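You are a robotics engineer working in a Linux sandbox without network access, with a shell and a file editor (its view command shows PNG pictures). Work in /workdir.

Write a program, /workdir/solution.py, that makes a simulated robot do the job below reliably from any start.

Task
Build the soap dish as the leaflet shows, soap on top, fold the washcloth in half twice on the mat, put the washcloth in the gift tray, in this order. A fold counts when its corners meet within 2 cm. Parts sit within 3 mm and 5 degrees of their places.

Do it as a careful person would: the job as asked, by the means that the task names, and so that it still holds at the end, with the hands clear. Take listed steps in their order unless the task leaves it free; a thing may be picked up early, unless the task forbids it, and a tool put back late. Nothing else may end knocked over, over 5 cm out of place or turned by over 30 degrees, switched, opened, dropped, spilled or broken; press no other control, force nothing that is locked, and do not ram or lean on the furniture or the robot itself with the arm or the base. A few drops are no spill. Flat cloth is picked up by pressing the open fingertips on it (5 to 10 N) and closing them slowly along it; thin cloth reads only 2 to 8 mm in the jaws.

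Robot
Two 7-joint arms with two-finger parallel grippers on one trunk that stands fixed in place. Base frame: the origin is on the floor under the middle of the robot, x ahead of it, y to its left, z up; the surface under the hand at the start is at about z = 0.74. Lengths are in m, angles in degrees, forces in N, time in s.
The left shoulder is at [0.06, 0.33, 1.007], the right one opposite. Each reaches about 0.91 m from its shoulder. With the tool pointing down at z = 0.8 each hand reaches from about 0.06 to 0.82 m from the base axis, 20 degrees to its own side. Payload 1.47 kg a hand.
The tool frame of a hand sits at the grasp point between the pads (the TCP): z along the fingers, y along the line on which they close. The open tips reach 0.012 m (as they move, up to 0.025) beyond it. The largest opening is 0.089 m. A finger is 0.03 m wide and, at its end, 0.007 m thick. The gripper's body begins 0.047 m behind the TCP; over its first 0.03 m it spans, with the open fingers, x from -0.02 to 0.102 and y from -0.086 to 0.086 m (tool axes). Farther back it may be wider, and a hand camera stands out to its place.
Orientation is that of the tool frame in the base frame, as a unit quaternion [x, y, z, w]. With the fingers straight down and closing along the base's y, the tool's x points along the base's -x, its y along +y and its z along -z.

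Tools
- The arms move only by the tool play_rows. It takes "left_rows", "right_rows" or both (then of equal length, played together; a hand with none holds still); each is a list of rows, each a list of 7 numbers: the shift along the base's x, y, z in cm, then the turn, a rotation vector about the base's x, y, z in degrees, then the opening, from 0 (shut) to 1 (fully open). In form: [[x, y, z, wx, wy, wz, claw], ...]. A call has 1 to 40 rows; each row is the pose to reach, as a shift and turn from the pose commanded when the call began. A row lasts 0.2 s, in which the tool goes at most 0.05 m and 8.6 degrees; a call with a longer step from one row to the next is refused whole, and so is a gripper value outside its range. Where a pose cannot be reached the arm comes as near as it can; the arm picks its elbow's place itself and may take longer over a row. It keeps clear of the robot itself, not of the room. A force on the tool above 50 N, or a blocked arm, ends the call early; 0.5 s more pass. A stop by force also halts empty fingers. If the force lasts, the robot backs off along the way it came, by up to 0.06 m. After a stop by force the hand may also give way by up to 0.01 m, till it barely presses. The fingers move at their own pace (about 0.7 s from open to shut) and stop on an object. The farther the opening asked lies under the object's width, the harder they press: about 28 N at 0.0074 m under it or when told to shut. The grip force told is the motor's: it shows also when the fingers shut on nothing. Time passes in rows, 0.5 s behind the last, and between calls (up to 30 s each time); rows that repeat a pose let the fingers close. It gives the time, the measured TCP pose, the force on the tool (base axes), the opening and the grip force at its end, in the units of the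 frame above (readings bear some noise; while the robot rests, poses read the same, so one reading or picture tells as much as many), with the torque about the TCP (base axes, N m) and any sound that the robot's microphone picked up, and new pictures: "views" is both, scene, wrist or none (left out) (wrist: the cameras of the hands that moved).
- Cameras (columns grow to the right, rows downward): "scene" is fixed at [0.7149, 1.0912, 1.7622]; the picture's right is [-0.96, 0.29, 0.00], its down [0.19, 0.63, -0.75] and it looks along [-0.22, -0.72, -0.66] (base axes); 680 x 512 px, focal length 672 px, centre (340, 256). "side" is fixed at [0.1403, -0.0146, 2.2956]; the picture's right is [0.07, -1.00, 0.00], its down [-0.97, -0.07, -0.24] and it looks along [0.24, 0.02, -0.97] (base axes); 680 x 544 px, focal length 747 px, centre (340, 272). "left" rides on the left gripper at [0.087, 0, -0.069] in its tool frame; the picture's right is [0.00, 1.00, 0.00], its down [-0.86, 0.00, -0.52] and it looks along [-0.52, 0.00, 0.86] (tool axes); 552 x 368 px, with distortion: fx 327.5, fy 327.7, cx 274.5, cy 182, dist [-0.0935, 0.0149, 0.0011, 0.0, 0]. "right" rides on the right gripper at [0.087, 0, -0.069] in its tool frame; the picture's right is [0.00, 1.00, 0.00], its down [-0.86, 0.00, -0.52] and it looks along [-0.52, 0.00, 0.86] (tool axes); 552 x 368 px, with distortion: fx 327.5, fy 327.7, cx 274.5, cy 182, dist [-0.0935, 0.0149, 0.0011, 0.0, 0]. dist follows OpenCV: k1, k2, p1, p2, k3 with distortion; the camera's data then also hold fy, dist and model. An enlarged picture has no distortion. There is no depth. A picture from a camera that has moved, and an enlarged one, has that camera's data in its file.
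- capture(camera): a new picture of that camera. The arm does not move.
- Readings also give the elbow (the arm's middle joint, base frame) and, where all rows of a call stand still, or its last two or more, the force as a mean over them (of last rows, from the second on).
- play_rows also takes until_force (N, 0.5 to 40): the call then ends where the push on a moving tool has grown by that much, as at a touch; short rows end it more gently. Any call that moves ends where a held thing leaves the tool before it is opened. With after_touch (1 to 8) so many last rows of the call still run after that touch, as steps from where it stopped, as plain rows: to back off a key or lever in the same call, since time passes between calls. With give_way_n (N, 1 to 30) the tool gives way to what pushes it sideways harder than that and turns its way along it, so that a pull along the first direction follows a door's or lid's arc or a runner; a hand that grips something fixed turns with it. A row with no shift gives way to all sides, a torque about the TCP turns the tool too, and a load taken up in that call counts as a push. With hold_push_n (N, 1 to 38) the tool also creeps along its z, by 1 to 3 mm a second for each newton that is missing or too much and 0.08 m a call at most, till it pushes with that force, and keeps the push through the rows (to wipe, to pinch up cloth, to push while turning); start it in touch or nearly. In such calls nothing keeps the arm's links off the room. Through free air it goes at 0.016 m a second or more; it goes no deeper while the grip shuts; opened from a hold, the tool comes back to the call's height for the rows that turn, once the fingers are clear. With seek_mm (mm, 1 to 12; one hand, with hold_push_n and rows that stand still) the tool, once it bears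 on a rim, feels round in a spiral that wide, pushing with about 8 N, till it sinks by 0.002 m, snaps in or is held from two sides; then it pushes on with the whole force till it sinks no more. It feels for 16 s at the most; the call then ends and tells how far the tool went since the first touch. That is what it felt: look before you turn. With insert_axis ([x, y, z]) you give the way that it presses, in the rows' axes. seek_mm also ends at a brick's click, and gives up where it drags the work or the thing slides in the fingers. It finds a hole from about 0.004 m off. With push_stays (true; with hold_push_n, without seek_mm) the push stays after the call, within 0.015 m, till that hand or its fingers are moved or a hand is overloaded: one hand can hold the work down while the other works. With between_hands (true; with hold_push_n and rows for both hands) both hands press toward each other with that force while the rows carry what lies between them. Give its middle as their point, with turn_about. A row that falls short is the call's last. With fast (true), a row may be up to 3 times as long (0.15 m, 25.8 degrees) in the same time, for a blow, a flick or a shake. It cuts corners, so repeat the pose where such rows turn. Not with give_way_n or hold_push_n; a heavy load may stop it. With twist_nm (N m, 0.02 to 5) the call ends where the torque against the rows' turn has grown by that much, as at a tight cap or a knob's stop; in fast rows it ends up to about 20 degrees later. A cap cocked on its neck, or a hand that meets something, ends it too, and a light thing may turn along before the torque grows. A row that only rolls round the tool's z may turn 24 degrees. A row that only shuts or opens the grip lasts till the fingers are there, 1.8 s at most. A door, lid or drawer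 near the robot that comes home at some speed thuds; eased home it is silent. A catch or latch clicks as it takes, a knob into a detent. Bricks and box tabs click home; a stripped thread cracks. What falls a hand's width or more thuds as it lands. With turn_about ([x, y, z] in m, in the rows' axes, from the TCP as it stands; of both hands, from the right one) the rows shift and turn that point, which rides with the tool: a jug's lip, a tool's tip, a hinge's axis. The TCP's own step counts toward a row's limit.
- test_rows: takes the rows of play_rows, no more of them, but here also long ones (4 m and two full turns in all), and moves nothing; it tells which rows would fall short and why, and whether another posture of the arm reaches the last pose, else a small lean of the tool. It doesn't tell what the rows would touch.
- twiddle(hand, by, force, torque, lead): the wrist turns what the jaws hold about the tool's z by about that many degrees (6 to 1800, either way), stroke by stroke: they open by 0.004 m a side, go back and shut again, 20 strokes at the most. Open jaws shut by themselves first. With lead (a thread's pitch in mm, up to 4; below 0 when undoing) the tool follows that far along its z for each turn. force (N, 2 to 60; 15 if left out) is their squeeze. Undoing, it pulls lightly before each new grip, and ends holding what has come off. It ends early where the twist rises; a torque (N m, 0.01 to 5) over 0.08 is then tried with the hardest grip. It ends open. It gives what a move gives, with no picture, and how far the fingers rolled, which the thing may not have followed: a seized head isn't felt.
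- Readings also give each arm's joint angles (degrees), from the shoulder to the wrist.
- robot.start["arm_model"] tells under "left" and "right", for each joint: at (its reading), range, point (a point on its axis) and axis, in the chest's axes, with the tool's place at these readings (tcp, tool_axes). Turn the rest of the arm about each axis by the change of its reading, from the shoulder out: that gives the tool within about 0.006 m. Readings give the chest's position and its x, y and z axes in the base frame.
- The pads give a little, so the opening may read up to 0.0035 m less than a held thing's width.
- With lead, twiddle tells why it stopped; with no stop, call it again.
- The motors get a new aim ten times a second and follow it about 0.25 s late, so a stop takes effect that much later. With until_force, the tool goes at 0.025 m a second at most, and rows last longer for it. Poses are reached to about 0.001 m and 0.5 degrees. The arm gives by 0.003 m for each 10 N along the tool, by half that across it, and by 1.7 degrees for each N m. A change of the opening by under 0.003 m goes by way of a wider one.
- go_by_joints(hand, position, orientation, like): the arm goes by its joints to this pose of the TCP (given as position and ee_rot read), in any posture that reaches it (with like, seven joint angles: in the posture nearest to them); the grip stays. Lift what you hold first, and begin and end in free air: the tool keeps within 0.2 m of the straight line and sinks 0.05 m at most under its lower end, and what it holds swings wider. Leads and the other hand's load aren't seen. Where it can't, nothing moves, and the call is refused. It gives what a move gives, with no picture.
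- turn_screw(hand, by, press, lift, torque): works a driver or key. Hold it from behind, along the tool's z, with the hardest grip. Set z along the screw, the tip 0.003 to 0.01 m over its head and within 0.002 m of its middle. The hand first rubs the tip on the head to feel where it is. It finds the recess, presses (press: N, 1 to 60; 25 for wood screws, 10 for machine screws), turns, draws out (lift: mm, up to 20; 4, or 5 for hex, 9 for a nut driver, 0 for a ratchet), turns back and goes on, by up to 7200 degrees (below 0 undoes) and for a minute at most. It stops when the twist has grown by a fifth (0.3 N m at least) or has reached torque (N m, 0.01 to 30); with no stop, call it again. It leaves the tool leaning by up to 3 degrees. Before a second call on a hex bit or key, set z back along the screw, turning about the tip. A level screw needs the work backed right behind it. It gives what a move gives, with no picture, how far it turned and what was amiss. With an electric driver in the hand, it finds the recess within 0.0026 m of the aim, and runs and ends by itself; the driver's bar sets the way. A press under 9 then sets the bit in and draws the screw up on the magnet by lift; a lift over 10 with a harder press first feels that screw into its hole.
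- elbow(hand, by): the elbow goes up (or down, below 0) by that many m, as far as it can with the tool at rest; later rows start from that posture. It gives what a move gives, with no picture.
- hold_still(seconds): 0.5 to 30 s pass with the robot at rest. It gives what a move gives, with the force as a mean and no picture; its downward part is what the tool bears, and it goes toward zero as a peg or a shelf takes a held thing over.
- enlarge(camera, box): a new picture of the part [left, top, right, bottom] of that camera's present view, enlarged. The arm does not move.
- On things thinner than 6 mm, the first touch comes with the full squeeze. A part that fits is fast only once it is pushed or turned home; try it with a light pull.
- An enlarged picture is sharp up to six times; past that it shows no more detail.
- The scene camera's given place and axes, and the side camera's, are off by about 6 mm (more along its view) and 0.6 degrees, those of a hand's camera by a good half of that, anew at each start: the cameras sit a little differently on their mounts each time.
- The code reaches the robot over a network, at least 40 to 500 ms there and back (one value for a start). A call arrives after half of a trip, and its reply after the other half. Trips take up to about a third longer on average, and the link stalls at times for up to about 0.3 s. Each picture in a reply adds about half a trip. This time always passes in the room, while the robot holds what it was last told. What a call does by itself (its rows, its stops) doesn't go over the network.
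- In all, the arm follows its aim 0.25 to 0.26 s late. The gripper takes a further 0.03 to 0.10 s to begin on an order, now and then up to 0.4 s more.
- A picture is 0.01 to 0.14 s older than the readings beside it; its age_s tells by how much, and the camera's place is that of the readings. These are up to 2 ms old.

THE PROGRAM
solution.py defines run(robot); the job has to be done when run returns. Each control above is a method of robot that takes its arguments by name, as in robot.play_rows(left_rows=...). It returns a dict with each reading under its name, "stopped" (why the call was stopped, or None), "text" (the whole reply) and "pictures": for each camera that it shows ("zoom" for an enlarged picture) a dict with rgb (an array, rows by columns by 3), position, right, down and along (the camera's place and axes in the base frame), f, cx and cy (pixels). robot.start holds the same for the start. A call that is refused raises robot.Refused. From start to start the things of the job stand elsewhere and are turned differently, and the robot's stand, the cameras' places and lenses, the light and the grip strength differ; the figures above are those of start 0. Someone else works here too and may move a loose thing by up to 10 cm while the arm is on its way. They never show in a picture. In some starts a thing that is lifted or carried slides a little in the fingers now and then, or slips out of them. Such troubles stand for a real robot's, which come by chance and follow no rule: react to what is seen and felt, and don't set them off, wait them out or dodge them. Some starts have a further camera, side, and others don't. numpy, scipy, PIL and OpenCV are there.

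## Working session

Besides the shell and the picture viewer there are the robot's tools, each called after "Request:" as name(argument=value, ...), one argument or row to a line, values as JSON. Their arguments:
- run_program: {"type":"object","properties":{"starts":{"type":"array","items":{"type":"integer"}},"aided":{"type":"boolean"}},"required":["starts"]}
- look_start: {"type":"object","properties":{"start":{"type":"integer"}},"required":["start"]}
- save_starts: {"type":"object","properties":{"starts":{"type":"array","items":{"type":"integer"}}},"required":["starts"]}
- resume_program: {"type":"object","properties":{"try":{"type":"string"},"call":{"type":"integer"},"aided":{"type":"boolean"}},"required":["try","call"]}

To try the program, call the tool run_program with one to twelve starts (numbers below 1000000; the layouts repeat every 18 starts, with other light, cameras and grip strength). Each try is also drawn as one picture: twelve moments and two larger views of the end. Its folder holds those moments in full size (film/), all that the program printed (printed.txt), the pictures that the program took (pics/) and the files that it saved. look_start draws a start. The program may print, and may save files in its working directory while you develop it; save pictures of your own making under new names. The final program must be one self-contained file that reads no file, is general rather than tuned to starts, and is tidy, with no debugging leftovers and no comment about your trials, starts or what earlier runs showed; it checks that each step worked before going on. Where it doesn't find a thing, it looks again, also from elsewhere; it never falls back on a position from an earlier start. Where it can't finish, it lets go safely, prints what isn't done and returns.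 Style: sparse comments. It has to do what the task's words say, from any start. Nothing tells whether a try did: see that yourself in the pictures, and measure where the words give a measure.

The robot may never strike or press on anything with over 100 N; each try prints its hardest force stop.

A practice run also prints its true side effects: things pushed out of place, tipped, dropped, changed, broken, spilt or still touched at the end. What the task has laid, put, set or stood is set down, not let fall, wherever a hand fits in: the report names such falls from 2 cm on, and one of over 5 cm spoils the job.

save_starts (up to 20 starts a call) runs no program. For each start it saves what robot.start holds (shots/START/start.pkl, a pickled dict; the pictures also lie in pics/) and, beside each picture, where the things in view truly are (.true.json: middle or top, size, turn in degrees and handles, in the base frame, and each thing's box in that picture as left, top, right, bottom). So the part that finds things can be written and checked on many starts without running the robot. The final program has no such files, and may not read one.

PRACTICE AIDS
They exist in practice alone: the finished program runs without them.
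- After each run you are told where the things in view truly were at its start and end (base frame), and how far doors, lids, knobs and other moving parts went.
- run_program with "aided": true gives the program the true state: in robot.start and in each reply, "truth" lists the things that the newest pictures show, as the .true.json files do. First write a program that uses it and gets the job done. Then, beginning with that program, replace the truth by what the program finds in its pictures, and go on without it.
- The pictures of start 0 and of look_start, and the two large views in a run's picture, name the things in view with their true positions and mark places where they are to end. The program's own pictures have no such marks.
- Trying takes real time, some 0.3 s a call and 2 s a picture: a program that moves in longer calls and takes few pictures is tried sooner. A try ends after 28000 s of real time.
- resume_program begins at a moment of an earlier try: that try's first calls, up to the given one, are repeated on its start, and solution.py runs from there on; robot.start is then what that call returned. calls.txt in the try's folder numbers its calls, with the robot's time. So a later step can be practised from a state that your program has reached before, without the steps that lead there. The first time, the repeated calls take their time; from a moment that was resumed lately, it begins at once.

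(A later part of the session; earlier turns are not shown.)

```bash
cd /workdir; cat src/60_cloth.py
```

```text
# ---------------------------------------------------------------- folding the washcloth

MAX_CLOTH_STEPS = 45
OVERHANG = 0.021
HITCH_SHIFT = 0.012
CANT = 20
# For no, one and two folds: the outline's height, the camera's, and the bounds of the sides along and across the first fold's way.
SHAPES = ((0.745, 0.5, (0.276, 0.315), (0.276, 0.315)),
          (0.749, 0.42, (0.136, 0.162), (0.28, 0.318)),
          (0.756, 0.32, (0.122, 0.17), (0.128, 0.178)))


class ClothFolder(ClothSpreader):
    def __init__(self, robot):
        super().__init__(robot)
        self.folds = 0
        self.fold_yaw = 0
        self.fold_side = 1
        self.off_mat = 0.0

    def corners_of(self, outline):
        """Near left, near right, far right and far left, as seen toward the first fold, if the cloth has its due shape."""
        box = outline.box()
        turn = wrap(box.yaw - self.fold_yaw, 90)
        size = box.size if abs(wrap(box.yaw - self.fold_yaw - turn, 180)) < 45 else box.size[::-1]
        box = replace(box, yaw=self.fold_yaw + turn)
        corners = [outline.nearest(box.point(*xy), 0.04) for xy in np.roll(rectangle(size), -1, 0)]
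        if not all(corners):
            return None
        sides = [dist(corners[i - 1].p, corners[i].p) for i in range(4)]
        note("sides", self.folds, np.round(sides, 3), outline.area / np.prod(size))  # DEV
        if not all(low < side < high for side, (low, high) in zip(sides, SHAPES[self.folds][2:] * 2)) or outline.area < 0.8 * np.prod(size):
            return None
        self.fold_yaw = box.yaw
        return corners

    def corners_meet(self, outline, corners):
        if self.folds == 2:
            note("inset", outline.inset_at(corners[self.fold_side < 0]))  # DEV
            return outline.inset_at(corners[self.fold_side < 0]) < 0.0185
        note("inset", [outline.inset_at(corner) for corner in corners[:2 * self.folds]])  # DEV
        return all(outline.inset_at(corner) < 0.014 for corner in corners[:2 * self.folds])

    def flip(self, hand, corner, goal, side, pitches=(0, 4, -4, 8, -8)):
        """How to take the two layers near that corner, carry them over to the goal and leave them there."""
        way, length = unit((goal - corner)[:2]), dist(goal, corner)
        start = corner[:2] - side * (0.04, 0.033, 0.046)[self.misses % 3] * perp(way)
        yaw, end = bearing(way) + 90 * side, length - 0.019

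        def pose(u, height, width=0.0):
            return tip_pose(start + way * u, 0.754 + height, yaw, way * np.interp(u, [0.03, 0.08, 0.2], [0, 10, -35]), width)

        arc = [pose(u, min(0.8 * math.sqrt(u * (length - u)), 0.9 * (end - u) + 0.012)) for u in np.linspace(0.03, end, 14)]
        away = [pose(end + u, up, width) for u, up, width in ((0.01, 0.014, 0.012), (0.02, 0.015, 0.016), (0.045, 0.024, 0.016), (0.05, 0.07, 0.016))]
        scoops = [self.scoop_at(start, -way, yaw, 0.023, 0.007, draw=0.01, pitch=pitch) for pitch in pitches]
        return next((scoop for scoop in scoops if self.able(hand, scoop.extremes)), scoops[0]), arc, away

    def flipping_hand(self, corner, goal, side, with_ease=False):
        reach = {}
        for hand in HANDS:
            scoop, arc, away = self.flip(hand, corner, goal, side, [0]) if with_ease else self.flip(hand, corner, goal, side)
            poses = scoop.extremes + arc[1::2] + away[2:] * with_ease
            if self.able(hand, poses):
                reach[hand] = max(stretch(hand, pose) for pose in poses) + abs(scoop.pitch)
        return min(reach, key=reach.get, default=None)

    def clamp_at(self, corner, yaw, side):
        """The right hand's grip on all four layers beside that corner, askew where the arm would fold up too far."""
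        edge = corner[:2] - side * (0.025, 0.021, 0.03)[self.misses % 3] * perp(heading(yaw))
        for skew in range(0, 21 if side > 0 else 1, 5):
            out = heading(yaw + 180 - skew)
            along, across = self.mat.local(self.mat.p[:2] - out)
            cant = Rotation.from_rotvec(at(heading(yaw), 0) * side * CANT, degrees=True)
            clamp = Clamp(edge, out, (TABLE_EDGE - self.mat.local(edge)[0] - 0.015 * abs(across)) / along, cant)
            if clamp.stretch > 0.2:
                break
        return clamp

    def pull_plan(self, corners, yaw, side):
        """The hand, its hold on the second fold and the shift that makes the open corner jut out over the table's edge."""
        (corner, near), far = corners[:2][::side], corners[:1:-1][::side][1]
        out, edge, middle = -side * perp(heading(yaw)), near[:2] + 0.03 * unit(far - near)[:2], np.mean(corners, 0)
        # A pull in line with the cloth's middle does not turn it.
        lead, shift = at(unit(edge - 0.02 * out - middle[:2]), 0), np.zeros(3)
        for _ in range(4):
            clamp = self.clamp_at(corner + shift, yaw, side)
            shift = shift + lead * (clamp.room - OVERHANG) / (lead[:2] @ heading(self.mat.yaw))
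        shift = shift + at(HITCH_SHIFT * out, 0)
        rim = np.array([p + (q - p) * t for p, q in zip(corners, np.roll(corners, 1, 0)) for t in (0, 0.3, 0.7)])
        swept = np.concatenate([rim + shift * t for t in np.linspace(0, 1, 6)])
        ways = []
        for hand, turn in itertools.product(HANDS, (90, -90)):
            scoop = self.scoop_at(edge, out, bearing(out) + turn, 0.03, 0.0135, push=0.008, last_slope=-10, slant=0.45)
            poses = scoop.extremes + [scoop.roll[-1].shifted(shift)]
            if self.able(hand, poses) and min(stretch(hand, pose) for pose in poses) > 0.2:
                ways.append((max(abs(stretch(hand, pose) - 0.4) for pose in poses), hand, scoop, shift, clamp, self.tray.outside(swept, TRAY).min()))
        return min(ways, key=lambda way: way[0])[1:] if ways else None

    def folding_place(self):
        """Where the once folded cloth is to lie, its x pointing to the fold, and to which side it is then folded."""
        cells = np.array(list(itertools.product(np.linspace(-1, 1, 7) * CLOTH / 4, np.linspace(-1, 1, 14) * CLOTH / 2, [0])))
        ways = []
        for turn, x, y in itertools.product(range(-10, 11, 5), np.arange(-0.13, 0.09, 0.01), np.arange(-0.02, 0.35, 0.01)):
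            place = Spot(self.mat.point(x, y), self.mat.yaw + turn)
            points = place.p + cells @ place.frame[1].T
            swept = np.r_[points, points - at(0.05 * heading(place.yaw), 0)]
            if self.tray.outside(swept, TRAY).min() > 0.015 and on_table(self.mat, points, 0.01).all():
                off = ramp(self.mat.outside(points, MAT), -0.025, 0.012)
                ways += [(off.mean() + 2 * off[side * cells[:, 1] > 0].mean() + abs(side * turn - 5) / 300 + 0.3 * math.hypot(x + 0.08, y)
                          + 0.02 * side, place, side) for side in (1, -1) if side * turn >= 0]
        for cost, place, side in sorted(ways, key=lambda way: way[0]):
            hands = self.abreast(place, CLOTH / 4, 0.75, CLOTH / 2 - 0.02)
            start, goal = (place.point(0.006 - CLOTH / 4, end * (CLOTH / 2 + 0.004)) for end in (-side, side))
            if not all(pose and not any(pose.lean) for pose in hands.values()) or not self.flipping_hand(start, goal, side, with_ease=True):
                continue
            quarter = [place.point(*xy) for xy in np.roll(rectangle((CLOTH / 2, CLOTH / 2), (0, side * CLOTH / 4)), -1, 0)]
            plan = self.pull_plan(quarter, place.yaw, side)
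            if plan and plan[3].stretch > 0.185 and plan[4] > 0.012:
                note("place", place, side, cost)  # DEV
                return place, side
        raise Failed("there is no room to fold the washcloth")

    def first_fold(self, square):
        """Lifts the cloth by the middles of its side edges and lays the two hanging halves down together."""
        place, self.fold_side = self.folding_place()
        self.off_mat = max(self.mat.outside(place.point(0, self.fold_side * CLOTH / 4), MAT), -0.08)
        ends = {"left": (square[0], square[3]), "right": (square[1], square[2])}

        def poses():
            found = {}
            for hand, (near, far) in ends.items():
                along = unit(far.p - near.p)[:2]
                middle = (near.p + far.p)[:2] / 2 - SIDE[hand] * 0.02 * perp(along) - 0.002 * along
                found[hand] = self.pinch_pose(hand, middle, bearing(along) - 90 * SIDE[hand])
            if not all(found.values()):
                raise OutOfPlace("the washcloth's edges are out of reach")
            return found

        reply = self.travel({hand: pose.raised(0.16) for hand, pose in poses().items()}, views="wrist")
        for hand in HANDS:
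            view = self.view(hand, reply)
            ends[hand] = [self.corner_near(view, corner) for corner in ends[hand]]
        self.pinch(poses())
        self.folds, self.fold_yaw, self.cloth_at = 1, place.yaw, place.p
        half, end = dist(*(self.pose(hand).p for hand in HANDS)) / 2, CLOTH / 4 - 0.005
        self.draw_both({hand: self.aim[hand].level(0.916) for hand in HANDS}, *[self.abreast(place, end - 0.2, 0.891, half)] * 3, step=0.02)
        self.draw_both(*(self.abreast(place, end - back, z, half) for back, z in ((0.12, 0.849), (0.01, 0.755), (0, 0.75))), step=0.015)
        self.grip({hand: 0.03 for hand in HANDS})
        self.move_all({hand: [self.aim[hand].raised(0.06)] for hand in HANDS})

    def second_fold(self, corners):
        """Turns one end over onto the other; a short drag on the layer below takes up the inner layer's slack."""
        side = self.fold_side
        goal, corner = corners[:2][::side]
        middle = np.mean([c.p for c in corners], 0)[:2] + unit(goal.p - corner.p)[:2] * CLOTH / 4
        hand = self.flipping_hand(corner.p, goal.p, side)
        if not hand or self.mat.outside(middle, MAT) > self.off_mat + 0.03:
            raise OutOfPlace("the washcloth lies badly for the second fold")
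        corner = self.corner_near(self.look_from(hand, self.flip(hand, corner.p, goal.p, side)[0].lookout), corner)
        scoop, arc, away = self.flip(hand, corner.p, goal.p, side)
        self.take_edges({hand: scoop}, 0.012)
        if not 0.0039 < self.opening(hand) < 0.0072:
            raise Failed("the fingers did not take both layers flat")
        self.folds, self.cloth_at = 2, middle
        self.draw({hand: arc[:9]}, step=0.025)
        self.draw({hand: arc[9:]}, step=0.02)
        dev_probe(self, hand, "arc")  # DEV
        # A thinner hold means that the edges have crept toward the fingertips.
        drag = np.interp(self.opening(hand), [0.0028, 0.0048], [0.014, 0.007])
        self.lower(hand, self.aim[hand].raised(-0.02), 3, 0.003)
        dev_probe(self, hand, "down")  # DEV
        pressed = self.aim[hand]
        self.move(hand, pressed, pressed, pressed.shifted(at(-drag * scoop.out, 0)), step=0.002, hold_push_n=4, insert_axis=[0, 0, -1])
        dev_probe(self, hand, "dragged")  # DEV
        self.move(hand, *away, step=0.012)

    def pull_to_edge(self, corners):
        """Gives a finger room to get under all four layers."""
        plan = self.pull_plan([corner.p for corner in corners], self.fold_yaw, self.fold_side)
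        if not plan or plan[3].stretch < 0.16 or plan[4] < -0.005 or not -12 < self.fold_side * (self.fold_yaw - self.mat.yaw) < 25:
            raise OutOfPlace("the folded washcloth cannot be got to the table's edge")
        hand, scoop, shift = plan[:3]
        note("pull", hand, scoop.edge, shift, scoop.yaw)  # DEV
        self.corner_near(self.look_from(hand, scoop.lookout.raised(0.02)), corners[self.fold_side > 0])
        self.take_edges({hand: scoop}, 0.025)
        dev_probe(self, hand, "hitched")  # DEV
        start = self.pose(hand).raised(0.006)
        self.cloth_at = self.cloth_at[:2] + shift[:2]
        self.draw({hand: [start, start.shifted(shift), start.shifted(shift)]}, step=0.012)
        dev_probe(self, hand, "pulled")  # DEV
        self.move(hand, *[self.aim[hand].shifted(at(scoop.out * u, up), width=width) for u, up, width
                          in ((0.004, 0, 0.02), (0.012, 0.004, 0.035), (0.025, 0.02, 0.04), (0.03, 0.07, 0.04))], step=0.012)

    def laying(self, clamp):
        """The way into the big compartment, along one of its diagonals; gives the poses and where the held edge then faces."""
        ways = []
        for out in (heading(self.tray.yaw + 90 * k) for k in range(4)):
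            aside, yaw = -self.fold_side * perp(out), bearing(clamp.out) + 90 + bearing(-out) - self.fold_yaw
            end, along = self.tray.point(BIG_BAY)[:2] + 0.038 * out + 0.056 * aside, unit(out + 0.85 * aside)
            path = [within_reach("right", tip_pose(end + along * u, z, yaw, -out * lean))
                    for u, z, lean in ((-0.2, 0.99, 10), (-0.19, 0.935, 10), (-0.14, 0.875, 10), (-0.02, 0.778, 0), (0, 0.762, 0))]
            if all(pose and self.feasible("right", pose) and stretch("right", pose) > 0.22 for pose in path):
                turn = abs(wrist_turn("right", path[0]) - wrist_turn("right", clamp.approach[0]))
                ways.append((turn / 30 + sum(np.linalg.norm(pose.lean) for pose in path) / 5, path, out))
        if not ways:
            raise Failed("the gift tray is out of reach")
        return min(ways, key=lambda way: way[0])[1:]

    def lay_in_tray(self, corners):
        hand, corner = "right", corners[self.fold_side < 0]
        clamp = self.clamp_at(corner.p, self.fold_yaw, self.fold_side)
        note("clamp", clamp and (clamp.edge, bearing(clamp.out), clamp.room), self.fold_yaw)  # DEV
        if clamp.room < 0.0095:
            return self.pull_to_edge(corners)
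        if clamp.stretch < 0.16:
            raise OutOfPlace("the folded washcloth lies too near the shoulder")
        self.follow_tray()
        yaw = bearing(clamp.out) + 90
        self.corner_near(self.look_from(hand, Pose(at(clamp.edge + 0.02 * heading(yaw), 0.89), yaw, width=0.085)), corner)
        path, out = self.laying(clamp)
        above, beside, below, under = clamp.approach
        self.travel({hand: above})
        self.move(hand, beside, below, below, step=0.015)
        self.settle(hand, below, 0.001, 2)
        self.lower(hand, under, 6, 0.005)
        self.move(hand, *clamp.bite, step=0.006)
        dev_probe(self, hand, "shut")  # DEV
        if not 0.0084 < self.opening(hand) < 0.0135:
            self.move(hand, *clamp.bite[-3::-1], under, below, beside, step=0.012)
            raise Failed("the fingers did not take all four layers flat")
        hold, inward = clamp.edge - 0.03 * clamp.out, unit(self.cloth_at[:2] - corner.p[:2])
        self.draw({hand: [tip_pose(hold + inward * u, z, yaw, -lean * clamp.out)
                          for u, z, lean in ((0.01, 0.8, 40), (0.04, 0.86, 25), (0.07, 0.95, 10), (0.07, 0.99, 10))]}, step=0.025)
        self.fold_yaw, self.cloth_at = bearing(-out), self.tray.point(BIG_BAY)
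        self.draw({hand: path[:1] * 3}, step=0.03)
        self.draw({hand: path[1:]}, step=0.015)
        away = heading(path[-1].yaw - 90)
        self.move(hand, *[path[-1].shifted(at(away * u, up), width=width) for u, up, width
                          in ((0.006, 0, 0.02), (0.014, 0.004, 0.03), (0.03, 0.018, 0.03), (0.04, 0.07, 0.03))], step=0.012)

    def cloth_step(self):
        """Does the next thing that the cloth needs; tells whether it is finished."""
        outline = self.look_at_cloth(*SHAPES[self.folds][:2])
        corners = self.corners_of(outline)
        dev_state(self, corners)  # DEV
        in_tray = corners and all(Spot(self.tray.point(BIG_BAY), self.tray.yaw).outside(c.p, (0.2, 0.2)) < 0.006 for c in corners)
        try:
            if not corners:
                raise OutOfPlace("the washcloth does not have its due shape")
            if not self.corners_meet(outline, corners):
                raise OutOfPlace("the washcloth's corners do not meet")
            if self.folds == 0:
                self.first_fold(corners)
            elif self.folds == 1:
                self.second_fold(corners)
            elif not in_tray:
                self.lay_in_tray(corners)
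            else:
                return True
        except OutOfPlace as why:
            note("REOPEN", self.folds, why)  # DEV
            self.folds = self.fold_yaw = 0
            self.open_further(outline)
        return False

    def fold_cloth(self):
        for _ in range(MAX_CLOTH_STEPS):
            try:
                if self.misses:
                    self.free_hands()
                if self.cloth_step():
                    return
                self.misses = 0
            except Failed as trouble:
                note("TROUBLE", trouble)  # DEV
                self.misses += 1
        raise Failed("the washcloth does not come out right")
```

```bash
cd /workdir; cat src/55_cloth_grips.py; cat src/70_run.py; cat build.py; cat w/chain.sh
```

```text
# ---------------------------------------------------------------- taking hold of the washcloth

CLOTH = 0.298
PINCH_WIDTH = 0.04
HANG_Z = 1.06


def tip_pose(xy, z, yaw, lean=(0, 0), width=None):
    """The pose that puts the shut fingertips there."""
    pose = Pose(at(xy, z), yaw, tuple(lean), width)
    return pose.shifted(-0.025 * pose.axes[:, 2])


def astride(inner, out, span, slope, yaw, pitch):
    """The pose with one fingertip at inner and the other span farther out, slope degrees higher."""
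    y = at(out * math.cos(math.radians(slope)), math.sin(math.radians(slope)))
    x = at(-heading(yaw), 0)
    z = np.cross(x, y) * -np.sign(np.cross(x, y)[2])
    rot = Rotation.from_matrix(np.array([x, np.cross(z, x), z]).T) * Rotation.from_euler("y", -pitch, degrees=True)
    tips = inner + y * span / 2 + UP * 0.011 * abs(math.sin(math.radians(pitch)))
    return replace(Pose.of(tips - rot.apply(UP) * tip_length(span), rot), width=span)


@dataclass
class Scoop:
    """One finger holds the cloth down at some depth from its edge; the other comes along the ground and turns the edge up.

    Rise is the cloth's pressed thickness. With draw, the inner finger first takes the top layer back by so much.
    With slant, it comes down from the edge's side, so that its dent does not pull in the rest of the top layer.
    """
    edge: np.ndarray
    out: np.ndarray
    yaw: float
    depth: float
    rise: float
    push: float = 0.005
    last_slope: float = 15
    draw: float = 0.0
    pitch: float = 0.0
    slant: float = 0.0

    def _pose(self, span, slope, undrawn=0.0):
        return astride(self.edge + at(self.out * (undrawn - self.depth), self.rise), self.out, span, slope, self.yaw, self.pitch)

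    def _grounded(self, span):
        return -math.degrees(math.asin(self.rise / (span + 0.007)))

    @property
    def skim(self):
        wide = self.depth + 0.01
        drawing = [self._pose(wide, -3, undrawn) for undrawn in np.linspace(self.draw, 0, 6 if self.draw else 0)]
        return drawing + [self._pose(span, self._grounded(span)) for span in np.linspace(wide, self.depth - self.push, 6)]

    @property
    def roll(self):
        span = self.depth - self.push
        return [self._pose(span * max(1 - t, 0), np.interp(t, [0, 0.77], [self._grounded(span), self.last_slope]))
                for t in np.arange(1, 9) / 7]

    @property
    def extremes(self):
        return [self.skim[0], self.skim[-1], self.roll[-1]]

    @property
    def lookout(self):
        return tip_pose(self.edge[:2] + 0.02 * heading(self.yaw), 0.85, self.yaw, heading(self.yaw) * self.pitch, 0.06)


@dataclass
class Clamp:
    """One finger goes under an edge that juts out over the table by room; the other comes down on top.

    The jaws are canted along the edge, since upper layers creep toward the crease as they are squeezed.
    """
    edge: np.ndarray
    out: np.ndarray
    room: float
    cant: Rotation

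    def _pose(self, off_table, z, span=0.085):
        lower = at(self.edge + self.out * (off_table - self.room), TABLE_Z + z)
        level = astride(lower - unit(at(self.out, -1)) * span, self.out, span, -45, bearing(self.out) + 90, 0)
        return replace(Pose.of(lower + self.cant.apply(level.p - lower), self.cant * level.rot), width=span)

    @property
    def approach(self):
        return [self._pose(0.05, 0.06), self._pose(0.05, -0.005), self._pose(0.035, -0.03), self._pose(0.004, -0.028)]

    @property
    def stretch(self):
        return min(stretch("right", pose) for pose in self.approach)

    @property
    def bite(self):
        lifting = [self._pose(0.003, -0.005, 0.08), self._pose(-0.002, 0.01, 0.07)]
        return lifting + [self._pose(-0.01, 0.021, span) for span in (*np.linspace(0.06, 0, 10), 0)]


class ClothHandler(DishBuilder):
    def __init__(self, robot):
        super().__init__(robot)
        self.cloth_at = None

    def look_at_cloth(self, z, height):
        places = [self.mat.point(0, y) for y in (0.3, 0, -0.3, 0.5)]
        target = places.pop(0) if self.cloth_at is None else self.cloth_at
        outline = None
        for _ in range(7):
            hand = "left" if target[1] > -0.15 else "right"
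            outline = Outline.find(self.look(hand, target, height), target, 0.4, z, self.mat)
            if outline and outline.whole:
                break
            if outline:
                target, height = outline.centre, min(height + 0.05, 0.56)
            elif places:
                target, height = places.pop(0), 0.5
        if not outline:
            raise Failed("the washcloth is nowhere to be seen")
        self.cloth_at = outline.centre
        note("cloth", round(outline.area / CLOTH ** 2, 3), outline.box(), outline.box().size, outline.corners, cloth_truth())  # DEV
        return outline

    def corner_near(self, view, corner):
        outline = Outline.find(view, corner.p, 0.09, corner.p[2], self.mat)
        found = outline and outline.nearest(corner.p, 0.025)
        note("corner", corner, found)  # DEV
        if not found:
            raise Failed("the washcloth is not where it was")
        return found

    def has_cloth(self, hand):
        return self.width[hand] < 0.001 < self.opening(hand)

    def draw(self, paths, **options):
        """Moves hands that hold the cloth."""
        reply = self.move_all(paths, **options)
        if not all(map(self.has_cloth, paths)):
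            raise Failed("the washcloth slipped out of the fingers")
        if not all(self.arrived(hand, path[-1], 0.025) for hand, path in paths.items()):
            note("draw", reply["stopped"], [(self.pose(h), p[-1], self.last[h + "_joint angles"]) for h, p in paths.items()])  # DEV
            raise Failed("an arm was held up with the washcloth")
        return reply

    def clears_tray(self, pose):
        wide = 0.06 + 0.3 * pose.width
        body = [(x, y, -0.047) for x, y in itertools.product((-0.02, 0.02), np.linspace(-wide, wide, 7))] + [(0.06, 0, -0.047), (0.1, 0, -0.047)]
        tips = [(x, y * (pose.width / 2 + 0.008), 0.022) for x, y in itertools.product((-0.015, 0.015), (-1, 1))]
        points = pose.p + np.array(body + tips) @ pose.axes.T
        top = np.where(self.dish.outside(points, SOAP) < 0.02, 0.803, np.where(self.tray.outside(points, TRAY) < 0.008, 0.777, 0))
        return (points[:, 2] > top).all()

    def able(self, hand, poses):
        return all(self.feasible(hand, pose) and self.clears_tray(pose) for pose in poses)

    def scoop_at(self, edge, out, yaw, depth, rise, **more):
        """Where the mat's edge would trip the outer finger, that one floats."""
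        step = self.mat.outside(edge[:2], MAT) < -0.002 < self.mat.outside(edge[:2] + 0.018 * out, MAT)
        return Scoop(at(edge, self.floor_under(edge[:2])), out, yaw, depth, rise - 0.0015 * step, **more)

    def take_edges(self, scoops, above=0.02):
        tops = {hand: scoop.skim[0].shifted(at(scoop.slant * scoop.out, 1) * above) for hand, scoop in scoops.items()}
        self.move_all({hand: [top.raised(0.025), top, top] for hand, top in tops.items()}, step=0.025)
        for hand, top in tops.items():
            self.settle(hand, top, 0.0007, 2)
            self.lower(hand, self.aim[hand].shifted(at(scoops[hand].slant * scoops[hand].out, 1) * (-above - 0.01)), 5)
            note("edge touch", (self.aim[hand].p - scoops[hand].skim[0].p) * 1000, self.force(hand))  # DEV
        for parts in ({hand: s.skim for hand, s in scoops.items()}, {hand: s.skim[-1:] + s.roll for hand, s in scoops.items()}):
            self.move_all({hand: [pose.raised(self.aim[hand].p[2] - part[0].p[2]) for pose in part[1:]] for hand, part in parts.items()},
                          turn=8, hold_push_n=6.5)
            note("scoop", [(self.opening(h), self.force(h)) for h in scoops])  # DEV
        if any(self.opening(hand) > 0.012 for hand in scoops):
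            self.grip({hand: 0 for hand in scoops})
        if not all(map(self.has_cloth, scoops)):
            raise Failed("the fingers missed the washcloth's edge")

    def pinch_pose(self, hand, point, yaw):
        for turn, pitch in sorted(itertools.product((0, -15, 15, -30, 30), PITCHES), key=lambda q: abs(q[0]) + abs(q[1])):
            pose = grip_pose(Spot(at(point, self.floor_under(point[:2]) + 0.003), 0), yaw + turn, pitch, 0, PINCH_WIDTH)
            if self.feasible(hand, pose) and self.feasible(hand, pose.level(CRUISE)):
                return pose
        return None

    def pinch(self, poses):
        """Presses both fingertips on the cloth and shuts them along it, which takes the top layer alone."""
        self.move_all({hand: [pose.raised(0.05), pose.raised(0.025)] for hand, pose in poses.items()}, step=0.03)
        for hand, pose in poses.items():
            self.lower(hand, pose.raised(-0.012), 5)
        self.move_all({hand: [replace(self.aim[hand], width=w) for w in np.linspace(PINCH_WIDTH, 0, 6)[1:]] for hand in poses}, hold_push_n=7)
        note("pinched", [(self.pose(h), self.opening(h)) for h in poses])  # DEV
        if not all(map(self.has_cloth, poses)):
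            raise Failed("the fingers did not pinch up the washcloth")

    def corner_grip(self, hand, corner, side, pinched):
        """How to take that corner with the camera to that side: a pinch, which leaves the layers below, or a scoop."""
        if pinched:
            return self.pinch_pose(hand, corner.point(-0.032), corner.yaw + 90 * side)
        for turn, pitch in sorted(itertools.product((0, -20, 20), PITCHES), key=lambda q: abs(q[0]) + abs(q[1])):
            scoop = self.scoop_at(corner.p, heading(corner.yaw + turn), corner.yaw + turn + 90 * side, 0.023, 0.004, last_slope=8, pitch=pitch)
            if self.able(hand, scoop.extremes + [scoop.lookout]) and self.mat.local(corner.p)[0] > TABLE_EDGE + 0.03:
                return scoop
        return None

    def take_corners(self, corners, sides, pinched):
        grips = {hand: self.corner_grip(hand, corner, sides[hand], pinched) for hand, corner in corners.items()}
        reply = self.travel({hand: grip.raised(0.1) if pinched else grip.lookout for hand, grip in grips.items()}, views="wrist")
        for hand, corner in corners.items():
            grips[hand] = self.corner_grip(hand, self.corner_near(self.view(hand, reply), corner), sides[hand], pinched) or grips[hand]
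        if pinched:
            self.pinch(grips)
        else:
            self.take_edges(grips)

    def leave_corners(self, outs):
        """Lets the corners down and opens the fingers outward over them."""
        for hand in outs:
            self.lower(hand, self.aim[hand].raised(-0.02), 4)
        stages = [(w / 2, 0.001 - w / 25, w) for w in (0.015, 0.03, 0.045)] + [(0.024, 0.06, 0.045)]
        self.move_all({hand: [within_reach(hand, self.aim[hand].shifted(at(out * u, up), width=w)) for u, up, w in stages]
                       for hand, out in outs.items()}, step=0.02)

    def abreast(self, place, along, z, half, turn=90):
        """Both hands' poses with the fingertips half to each side of the place's x axis, the cameras outside."""
        poses = {}
        for hand in HANDS:
            xy = place.point(along, SIDE[hand] * half)
            yaw = azimuth(hand, xy) + np.clip(place.yaw + 180 + SIDE[hand] * turn - azimuth(hand, xy), 24, 336)
            poses[hand] = within_reach(hand, tip_pose(xy, z, yaw))
        return poses

    def draw_both(self, *stations, **options):
        return self.draw({hand: [station[hand] for station in stations] for hand in HANDS}, **options)
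# ---------------------------------------------------------------- the whole job

class Job(ClothFolder):
    def check_dish(self):
        """Makes sure that the soap has stayed in its place, and sets it right if not."""
        for _ in range(4):
            try:
                soap, error = self.soap_error()
                if soap and error < 1.55:
                    return
                self.add_soap(soap or self.locate_soap())
            except Failed as trouble:
                note("TROUBLE", trouble)  # DEV
                self.let_go("right")
                self.locate_dish()
        raise Failed("the soap does not stay in its place")

    def stand_clear(self):
        for hand in list(self.held):
            self.let_go(hand)
        self.free_hands()
        if self.mat:
            self.travel({"right": self.parking("right")})


def run(robot):
    job = Job(robot)
    steps = [("building the soap dish", job.build_dish),
             ("folding the washcloth and laying it in the tray", job.fold_cloth),
             ("the last check of the dish", job.check_dish)]
    try:
        while steps:
            steps[0][1]()
            note("DISH DONE" if len(steps) == 3 else "STEP DONE")  # DEV
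            del steps[0]
        print("All done.")
        note("ALL DONE")  # DEV
    except Failed as trouble:
        print(f"Stopped, as {trouble}. Not done: {'; '.join(name for name, _ in steps)}.")
        note("FAILED", trouble)  # DEV
    try:
        job.stand_clear()
    except Failed as trouble:
        print(f"The hands are not parked, as {trouble}.")
import sys,glob
parts=[open(f).read().strip('\n') for f in sorted(glob.glob('/workdir/src/*.py'))]
final='--final' in sys.argv
parts+=[open(f).read().strip('\n') for f in sys.argv[1:] if f!='--final']
src='\n\n\n'.join(parts)+'\n'
if final: src=''.join(l for l in src.splitlines(True) if '# DEV' not in l)
compile(src,'solution.py','exec')
open('/workdir/solution.py','w').write(src)
print(len(src.splitlines()),'lines')
#!/bin/bash
for d in /workdir/runs/$1*; do sed -n '/DISH DONE/,$p' $d/log.txt | awk -v s=${d: -2} 'function g(){match($0,/along \[[^]]*\] across \[[^]]*\]/); r=substr($0,RSTART,RLENGTH); gsub(/along |across |,/,"",r); gsub(/\] \[/,"|",r); return r} function o(){match($0,/\] 0.0[0-9]*/); return substr($0,RSTART+2,RLENGTH-2)*1000} /STATE 1 True/{if(l)print l; l=""; d=$6 $7} /PROBE arc/{l=s " " $1 " " d " op" o() " arc" g()} /STATE 2/{match($0,/z \[[-0-9]*/); l=l "\n      S" g() " zA" substr($0,RSTART+3,RLENGTH-3)} / inset 0/{l=l " in" int($4*1000)} / clamp /{l=l " room" int($(NF-1)*1000) " yaw" int($NF)} /PROBE (hitched|shut)/{l=l " " $4 o() g()} END{print l}'; done
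```

```bash
cd /workdir; bash w/chain.sh 081; bash w/chain.sh 080; cat exp/dev.py; cat exp/c1.py
```

```text
57 #340 top-bottom(-2,1) op4.4 arc[0 8 -4 -13|0 2 3 2]
      S[0 12 7 -5|0 0 -2 1] zAng [0, 12, 7, -5] across [0, 0, -2, 1] in17 room-79 yaw0 hitched8.4[0 12 8 -3|0 0 -1 0]
      S[0 5 4 -8|0 -10 -17 -17] zAng [0, 5, 4, -8] across [0, -10, -17, -17] in14 room20 yaw-1 shut9.8[0 3 0 -12|0 -14 -15 -13]
      S[0 5 5 -3|0 -10 -15 -13] zAng [0, 5, 5, -3] across [0, -10, -15, -13] in7
61 #264 top-bottom(-3,1) op2.7 arc[0 0 -8 -18|0 -3 -5 -2]
      S[0 10 6 -8|0 -3 -6 -2] zAng [0, 10, 6, -8] across [0, -3, -6, -2] in17 room-148 yaw-2 hitched9.7[0 10 6 -11|0 -3 -6 -4]
      S[0 6 1 -21|0 -5 -9 -12] zAng [0, 6, 1, -21] across [0, -5, -9, -12] in22
61 #388 top-bottom(-4,2) op3.1 arc[0 4 -2 -14|0 -1 -1 2]
      S[0 13 12 -5|0 0 -6 0] zAng [0, 13, 12, -5] across [0, 0, -6, 0] in16 room-147 yaw-2 hitched10.3[0 13 13 -4|0 0 -4 -1]
      S[0 13 16 -1|0 -5 -10 -7] zAng [0, 13, 16, -1] across [0, -5, -10, -7] in13 room22 yaw-3 shut10.5[0 12 12 -4|0 -6 -8 -8]
      S[0 12 20 5|0 -2 -5 -5] zAng [0, 12, 20, 5] across [0, -2, -5, -5] in12
63 #242 top-bottom(-2,-3) op5.2 arc[0 0 -9 -15|0 -3 -3 -2]
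      S[0 1 1 -8|0 -3 -3 -2] zAng [0, 1, 1, -8] across [0, -3, -3, -2] in8 room-69 yaw-8 hitched9.3[0 3 3 -4|0 -2 -2 -1]
      S[0 6 6 -5|0 -5 -6 -5] zAng [0, 6, 6, -5] across [0, -5, -6, -5] in9 room14 yaw-3 shut10.3[0 6 6 -8|0 -3 -1 -5]
      S[0 10 12 0|0 3 4 2] zAng [0, 10, 12, 0] across [0, 3, 4, 2] in8
64 #191 top-bottom(-2,-2) op3.3 arc[0 3 -4 -15|0 -2 -2 0]
      S[0 11 10 -5|0 -4 -5 -1] zAng [0, 11, 10, -5] across [0, -4, -5, -1] in14 room-78 yaw3 hitched9.2[0 11 10 -5|0 -4 -5 -3]
      S[0 14 16 1|0 -9 -12 -12] zAng [0, 14, 16, 1] across [0, -9, -12, -12] in13 room23 yaw0 shut10.1[0 9 7 -7|0 -12 -13 -13]
      S[0 12 19 9|0 -5 -6 -5] zAng [0, 12, 19, 9] across [0, -5, -6, -5] in9
65 #212 top-bottom(-4,5) op3.1 arc[0 4 -6 -16|0 -2 0 3]
      S[0 9 8 -5|0 -4 -3 1] zAng [0, 9, 8, -5] across [0, -4, -3, 1] in15 room-81 yaw3 hitched10.5[0 9 8 -5|0 -4 -3 0]
      S[0 6 6 -7|0 -12 -15 -18] zAng [0, 6, 6, -7] across [0, -12, -15, -18] in14 room22 yaw-3 shut10.7[0 1 -2 -19|0 -12 -11 -18]
      S[0 6 3 -12|0 -10 -16 -14] zAng [0, 6, 3, -12] across [0, -10, -16, -14] in14
68 #220 top-bottom(-2,-3) op2.6 arc[0 0 -6 -16|0 -1 -3 -1]
      S[0 0 1 -14|0 -1 -6 -1] zAng [0, 0, 1, -14] across [0, -1, -6, -1] in14 room-79 yaw-5
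68 #388 top-bottom(-4,-0) op3.3 arc[0 3 -3 -13|0 -1 -1 2]
      S[0 13 12 -2|0 -2 -3 2] zAng [0, 13, 12, -2] across [0, -2, -3, 2] in14 room-77 yaw-5 hitched8.8[0 14 13 0|0 -2 -2 1]
      S[0 18 20 8|0 -8 -13 -13] zAng [0, 18, 20, 8] across [0, -8, -13, -13] in11 room20 yaw-9 shut10.9[0 6 9 -2|0 -20 -25 -22]
      S[0 16 22 12|0 4 2 1] zAng [0, 16, 22, 12] across [0, 4, 2, 1] in7
69 #272 top-bottom(-5,-0) op4 arc[0 0 -7 -11|0 -4 -2 1]
      S[0 6 5 -2|0 -1 -2 0] zAng [0, 6, 5, -2] across [0, -1, -2, 0] in10 room-82 yaw-4 hitched10.6[0 6 5 -1|0 -1 -2 0]
      S[0 8 9 2|0 -7 -11 -9] zAng [0, 8, 9, 2] across [0, -7, -11, -9] in9 room21 yaw-2 shut10.2[0 9 8 -2|0 -9 -9 -7]
      S[0 9 9 0|0 -8 -11 -9] zAng [0, 9, 9, 0] across [0, -8, -11, -9] in8
71 #285 top-bottom(-7,8) op3.3 arc[0 -3 -11 -19|0 -2 -14 -6]
      S[0 2 -6 -13|0 -4 -15 -11] zAng [0, 2, -6, -13] across [0, -4, -15, -11] in13 room-64 yaw-9 hitched10.5[0 2 -6 -13|0 -4 -15 -11]
      S[0 4 -2 -11|0 -4 -15 -13] zAng [0, 4, -2, -11] across [0, -4, -15, -13] in12 room16 yaw-6 shut9.6[0 6 1 -11|0 0 -14 -10]
      S[0 7 5 -2|0 -1 -16 -16] zAng [0, 7, 5, -2] across [0, -1, -16, -16] in7
36 #237 top-bottom(-2,3) op4.7 arc[0 2 -6 -10|0 -2 3 4]
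      S[0 9 11 1|0 -3 1 3] zAng [0, 9, 11, 1] across [0, -3, 1, 3] room-81 yaw4 hitched12.2[0 10 11 1|0 -3 1 3]
      S[0 9 13 4|0 -6 -4 -1] zAng [0, 9, 13, 4] across [0, -6, -4, -1] room11 yaw5 hitched11.6[0 10 12 3|0 -4 -1 1]
      S[0 10 13 2|0 -4 -2 0] zAng [0, 10, 13, 2] across [0, -4, -2, 0] room7 yaw11 hitched8.7[0 10 12 0|0 -3 0 0]
      S[0 11 13 1|0 -3 -2 0] zAng [0, 11, 13, 1] across [0, -3, -2, 0] room6 yaw16
36 #394 top-bottom(-2,2) op3.9 arc[0 7 -4 -12|0 0 -2 0]
      S[0 12 9 -2|0 -1 -3 -2] zAng [0, 12, 9, -2] across [0, -1, -3, -2] room-79 yaw3 hitched8.5[0 11 9 -2|0 0 -3 -3]
      S[0 14 13 2|0 -5 -11 -12] zAng [0, 14, 13, 2] across [0, -5, -11, -12] room20 yaw0 shut10.4[0 12 10 -1|0 -7 -9 -8]
      S[0 14 12 4|0 -1 -10 -9] zAng [0, 14, 12, 4] across [0, -1, -10, -9]
37 #229 top-bottom(-3,2) op4.8 arc[0 4 5 -8|0 0 5 11]
      S[0 12 17 8|0 -1 2 4] zAng [0, 12, 17, 8] across [0, -1, 2, 4] room-86 yaw4 hitched9.4[0 13 17 9|0 -1 2 4]
      S[0 10 16 8|0 -5 -3 -2] zAng [0, 10, 16, 8] across [0, -5, -3, -2] room12 yaw7 shut9.9[0 8 13 6|0 -5 -3 -1]
      S[0 10 13 9|0 -3 -1 5] zAng [0, 10, 13, 9] across [0, -3, -1, 5]
38 #372 top-bottom(-1,-2) op3.2 arc[0 2 -8 -20|0 -1 -7 -5]
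      S[0 1 -1 -14|0 0 -6 -3] zAng [0, 1, -1, -14] across [0, 0, -6, -3] room-77 yaw3 hitched7.8[0 2 0 -12|0 -1 -6 -4]
      S[0 5 4 -11|0 -1 -6 -9] zAng [0, 5, 4, -11] across [0, -1, -6, -9] room6 yaw5 hitched8.6[0 5 4 -11|0 -1 -6 -9]
      S[0 5 5 -16|0 -2 -8 -11] zAng [0, 5, 5, -16] across [0, -2, -8, -11] room7 yaw10 hitched8[0 5 5 -18|0 -2 -8 -15]
      S[0 4 5 -25|0 -3 -10 -19] zAng [0, 4, 5, -25] across [0, -3, -10, -19] room7 yaw15
38 #544 top-bottom(-3,2) op3.5 arc[0 12 2 -9|0 2 3 5]
      S[0 15 12 1|0 0 -1 1] zAng [0, 15, 12, 1] across [0, 0, -1, 1] room-84 yaw5 hitched10.8[0 15 13 2|0 0 0 1]
      S[0 15 14 4|0 -5 -7 -8] zAng [0, 15, 14, 4] across [0, -5, -7, -8] room15 yaw5 shut10[0 12 10 -2|0 -6 -6 -11]
      S[0 13 12 8|0 -5 -9 -7] zAng [0, 13, 12, 8] across [0, -5, -9, -7]
41 #360 top-bottom(-1,0) op4.9 arc[0 -1 -8 -14|0 -2 -3 -3]
      S[0 2 4 -3|0 -3 -3 -3] zAng [0, 2, 4, -3] across [0, -3, -3, -3] room-29 yaw2 hitched11.2[0 5 7 2|0 -1 -1 0]
      S[0 8 10 4|0 -3 -3 -3] zAng [0, 8, 10, 4] across [0, -3, -3, -3] room9 yaw5 hitched8.4[0 7 9 2|0 -2 -2 -2]
      S[0 8 10 1|0 -2 -3 -3] zAng [0, 8, 10, 1] across [0, -2, -3, -3] room8 yaw11 hitched8.2[0 8 10 2|0 -1 -1 -2]
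      S[0 9 11 0|0 -2 -2 -2] zAng [0, 9, 11, 0] across [0, -2, -2, -2] room5 yaw17
41 #674 top-bottom(-0,3) op5.5 arc[0 4 -1 -14|0 0 5 9]
      S[0 10 10 3|0 -1 3 6] zAng [0, 10, 10, 3] across [0, -1, 3, 6] room-36 yaw4 hitched12.2[0 11 11 5|0 -1 3 6]
      S[0 12 14 7|0 -5 -2 -1] zAng [0, 12, 14, 7] across [0, -5, -2, -1] room11 yaw7 hitched8.4[0 12 13 4|0 -2 2 2]
      S[0 12 13 4|0 -4 -2 -2] zAng [0, 12, 13, 4] across [0, -4, -2, -2] room10 yaw11 hitched8.8[0 12 14 3|0 0 3 3]
      S[0 15 17 7|0 -2 1 1] zAng [0, 15, 17, 7] across [0, -2, 1, 1] room5 yaw16
41 #830 top-bottom(-2,-1) op3.8 arc[0 -1 -6 -16|0 -1 7 8]
      S[0 6 6 -6|0 -2 5 4] zAng [0, 6, 6, -6] across [0, -2, 5, 4] room-32 yaw3 hitched8.5[0 6 6 -5|0 -2 5 4]
      S[0 10 13 2|0 -6 1 -3] zAng [0, 10, 13, 2] across [0, -6, 1, -3] room16 yaw0 shut10.4[0 6 7 -3|0 -6 1 2]
      S[0 8 11 3|0 -4 1 10] zAng [0, 8, 11, 3] across [0, -4, 1, 10]
42 #242 top-bottom(-3,2) op4 arc[0 2 -5 -11|0 -4 -2 1]
      S[0 5 8 -5|0 -2 -4 -2] zAng [0, 5, 8, -5] across [0, -2, -4, -2] room-25 yaw-7 hitched12.7[0 5 8 -5|0 -2 -5 -2]
      S[0 8 10 -1|0 -5 -8 -5] zAng [0, 8, 10, -1] across [0, -5, -8, -5] room17 yaw-7 shut10.5[0 6 8 -3|0 -6 -8 -6]
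      S[0 10 13 4|0 -4 -6 -8] zAng [0, 10, 13, 4] across [0, -4, -6, -8]
44 #207 top-bottom(-4,6) op3.2 arc[0 9 -10 -17|0 29 5 11]
      S[0 20 9 -4|0 31 4 9] zAng [0, 20, 9, -4] across [0, 31, 4, 9] room-77 yaw-2 hitched8[0 20 9 -2|0 31 4 9]
      S[0 21 13 4|0 22 -3 0] zAng [0, 21, 13, 4] across [0, 22, -3, 0] room12 yaw1 shut8.6[0 23 14 2|0 15 -6 -3]
      S[0 23 19 13|0 32 8 6] zAng [0, 23, 19, 13] across [0, 32, 8, 6]
48 #290 top-bottom(-6,-1) op3.2 arc[0 0 -12 -20|0 -3 -7 0]
      S[0 3 -2 -13|0 -2 -5 3] zAng [0, 3, -2, -13] across [0, -2, -5, 3] room-39 yaw-5 hitched8.2[0 4 -1 -11|0 -1 -4 3]
      S[0 4 0 -16|0 -2 -6 -2] zAng [0, 4, 0, -16] across [0, -2, -6, -2] room11 yaw0 hitched8.7[0 4 0 -18|0 -1 -4 -1]
      S[0 4 0 -20|0 0 -4 -2] zAng [0, 4, 0, -20] across [0, 0, -4, -2] room6 yaw5 hitched7.2[0 5 1 -22|0 -1 -3 -4]
      S[0 5 0 -24|0 -1 -4 -2] zAng [0, 5, 0, -24] across [0, -1, -4, -2] room-3 yaw16
48 #423 top-bottom(-3,-1) op2.8 arc[0 0 -9 -23|0 -3 -6 0]
      S[0 9 5 -11|0 -2 -6 0] zAng [0, 9, 5, -11] across [0, -2, -6, 0] room-38 yaw-7 hitched8.2[0 10 6 -12|0 -2 -6 -3]
      S[0 9 3 -17|0 -3 -7 -5] zAng [0, 9, 3, -17] across [0, -3, -7, -5] room4 yaw4 hitched8.2[0 9 4 -19|0 -3 -6 -6]
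      S[0 8 3 -21|0 -4 -8 -7] zAng [0, 8, 3, -21] across [0, -4, -8, -7] room3 yaw12
48 #551 top-bottom(-7,1) op4.8 arc[0 3 -6 -13|0 -2 -6 1]
      S[0 9 7 -3|0 -2 -6 0] zAng [0, 9, 7, -3] across [0, -2, -6, 0] room-39 yaw-7 hitched8[0 11 10 0|0 0 -4 1]
      S[0 9 7 -8|0 -5 -9 -5] zAng [0, 9, 7, -8] across [0, -5, -9, -5] room13 yaw-2 shut9.2[0 7 3 -12|0 -4 -6 -10]
      S[0 12 12 -2|0 4 1 0] zAng [0, 12, 12, -2] across [0, 4, 1, 0]
52 #195 top-bottom(-5,1) op2.7 arc[0 2 -9 -55|0 -1 0 -8]
      S[0 7 6 -41|0 -1 -2 -8] zAng [0, 7, 6, -41] across [0, -1, -2, -8] room-84 yaw-8 hitched7[0 7 6 -42|0 -1 -2 -7]
      S[0 7 7 -59|0 0 0 -22] zAng [0, 7, 7, -59] across [0, 0, 0, -22]
52 #287 top-bottom(-6,2) op4.8 arc[0 2 -8 -17|0 -1 -1 5]
      S[0 9 7 -2|0 -2 -2 4] zAng [0, 9, 7, -2] across [0, -2, -2, 4] room-79 yaw-7 hitched8.7[0 9 7 -1|0 -2 -2 4]
      S[0 12 10 3|0 -1 -3 3] zAng [0, 12, 10, 3] across [0, -1, -3, 3] room7 yaw-2 hitched8.2[0 13 11 4|0 -1 -2 3]
      S[0 13 11 4|0 -3 -3 2] zAng [0, 13, 11, 4] across [0, -3, -3, 2] room11 yaw2 hitched7.7[0 13 11 3|0 -2 -3 2]
      S[0 12 11 2|0 -1 -3 2] zAng [0, 12, 11, 2] across [0, -1, -3, 2] room10 yaw6 hitched10.6[0 13 11 3|0 -2 -2 3]
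      S[0 12 11 0|0 -1 -2 1] zAng [0, 12, 11, 0] across [0, -1, -2, 1] room6 yaw11 hitched9.9[0 13 11 0|0 -2 -3 1]
      S[0 13 12 0|0 -2 -3 0] zAng [0, 13, 12, 0] across [0, -2, -3, 0] room4 yaw16
52 #463 top-bottom(-6,0) op2.8 arc[0 0 -5 -20|0 0 1 10]
      S[0 9 10 -5|0 -1 -2 4] zAng [0, 9, 10, -5] across [0, -1, -2, 4] room-79 yaw-5 hitched11.7[0 9 10 -5|0 -1 -2 4]
      S[0 10 12 -1|0 -3 -5 1] zAng [0, 10, 12, -1] across [0, -3, -5, 1] room13 yaw-4 shut9.7[0 9 11 -3|0 -4 -3 -5]
      S[0 10 19 6|0 1 1 4] zAng [0, 10, 19, 6] across [0, 1, 1, 4]
import time, pickle
T0=time.time(); _log=open('log.txt','a'); JOB=[None]; TRUTH={}
def _f(x):
    if isinstance(x,Spot): return f"<{x.p[0]*1000:.1f},{x.p[1]*1000:.1f},{x.p[2]*1000:.1f} y{x.yaw:.1f} s{x.score:.2f}>"
    if isinstance(x,Pose): return f"P<{x.p[0]*1000:.1f},{x.p[1]*1000:.1f},{x.p[2]*1000:.1f} y{x.yaw:.1f} l{x.lean[0]:.1f},{x.lean[1]:.1f}>"
    if isinstance(x,(list,tuple)): return '['+' '.join(map(_f,x))+']'
    if isinstance(x,dict): return '{'+' '.join(f'{k}:{_f(v)}' for k,v in x.items())+'}'
    if isinstance(x,np.ndarray): return _f(x.tolist())
    if isinstance(x,(float,np.floating)): return f'{x:.4g}'
    return str(x)
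NC=[0]
def note(*a):
    j=JOB[0]
    _log.write(f"#{NC[0]} t{j.last['time_s'] if j else 0:.0f} "+' '.join(map(_f,a))+'\n'); _log.flush()
_call=Arms.call
def _dcall(self,name,**k):
    JOB[0]=self; r=_call(self,name,**k); NC[0]+=1
    if r.get('pictures'):
        pickle.dump({k:v for k,v in r.items() if k!='pictures'}|{'mount':dict(getattr(self,'mount',{})),'cast':dict(getattr(self,'cast',{}))},open(f'r{NC[0]:03d}.pkl','wb'))
        for t in r.get('truth',[]): TRUTH[t['name']]=t
    if r.get('stopped') and 'as much as was asked' not in r['stopped']: note('STOP',r['stopped'])
    if r.get('sound') or 'thud' in r['text'] or 'heard' in r['text']: note('SOUND',[l for l in r['text'].split('\n') if 'thud' in l or 'heard' in l or 'sound' in l])
    return r
Arms.call=_dcall
def save_state(j,name='state.pkl'):
    pickle.dump({k:(vars(v) if isinstance(v,Spot) else v) for k,v in vars(j).items() if k in('mount','cast','mat','tray','dish')},open(name,'wb'))
def load_state(j,name):
    for k,v in pickle.load(open(name,'rb')).items(): setattr(j,k,Spot(**v) if k in('mat','tray','dish') else v)

def layers():
    return np.array(TRUTH['washcloth']['own_corners'])
def cloth_truth():
    t=TRUTH.get('washcloth')
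    if not t: return ''
    c=np.array(t['own_corners']); d=lambda i,j: int(round(1000*dist(c[i],c[j])))
    return f"\n   TRUE {np.round(c*1000).astype(int).tolist()} open {t['lies_open']} top {t['top_z']} d01 {d(0,1)} d23 {d(2,3)} d02 {d(0,2)} d13 {d(1,3)} d03 {d(0,3)} d12 {d(1,2)}"
KEYS=('mount','cast','mat','tray','dish','folds','fold_yaw','fold_side','cloth_at','filled','covered','order','off_mat')
def keep(j,name):
    pickle.dump({k:(vars(v) if isinstance(v,Spot) else v) for k,v in vars(j).items() if k in KEYS},open(name,'wb'))
def dev_state(j,corners):
    keep(j,f'state{NC[0]}.pkl')
    s=''
    if 'washcloth' in TRUTH:
        c=layers(); o=np.argsort(c[:,2]); e=heading(j.fold_yaw); f=perp(e)*j.fold_side
        if j.folds==1:
            oo=np.argsort(c[:,:2]@f); j.order=[*sorted(oo[2:],key=lambda i:c[i,2]),*sorted(oo[:2],key=lambda i:-c[i,2])]
            o=np.argsort(c[:,:2]@f); P=[sorted(p,key=lambda i:c[i,2]) for p in (o[:2],o[2:])]
            s='top-bottom '+' '.join(f"({(c[b,:2]-c[a,:2])@e*1000:.0f},{(c[b,:2]-c[a,:2])@f*1000:.0f})" for a,b in P)
        if j.folds==2:
            o=np.array(getattr(j,'order',o)); q=c[o,:2]-c[o[0],:2]
            s=f"order {o.tolist()} along {np.round(q@f*1000).astype(int).tolist()} across {np.round(q@e*1000).astype(int).tolist()} z {np.round(c[o,2]*1000-740).astype(int).tolist()} xy {max(dist(a,b) for a in c for b in c)*1000:.0f} xyz {max(np.linalg.norm(a-b) for a in c for b in c)*1000:.0f}"
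    note('STATE',j.folds,bool(corners),s)
def guarded(f):
    try: f()
    except Failed as e: note('FAILED',e)
    except Exception:
        import traceback; note('CRASH',traceback.format_exc())
def variant():
    import fcntl; lk=open("/workdir/w/queue.lock","w"); fcntl.flock(lk,fcntl.LOCK_EX)
    L=open('/workdir/w/queue.txt').read().strip().split('\n'); open('/workdir/w/queue.txt','w').write('\n'.join(L[1:]))
    note('==',L[0]); return eval(L[0])
def stack(j):
    c=layers(); e=heading(j.fold_yaw); f=perp(e)*j.fold_side
    o=getattr(j,'order',None)
    if o is None: o=np.argsort(c[:,2])
    q=c[o,:2]-c[o[0],:2]
    return f"along {np.round(q@f*1000).astype(int).tolist()} across {np.round(q@e*1000).astype(int).tolist()} z {np.round(c[o,2]*1000-740).astype(int).tolist()} xy {max(dist(a,b) for a in c for b in c)*1000:.0f}"
def dev_probe(j,h,label):
    if not j.robot.start.get('truth'): return note('PROBE',label,j.pose(h),j.force(h),j.opening(h))
    p,f,w=j.pose(h),j.force(h),j.opening(h); TRUTH.pop('washcloth',None); j.call('capture',camera=h)
    note('PROBE',label,p,f,w,stack(j) if 'washcloth' in TRUTH else '')
_run=run
def run(robot): guarded(lambda: _run(robot))
```

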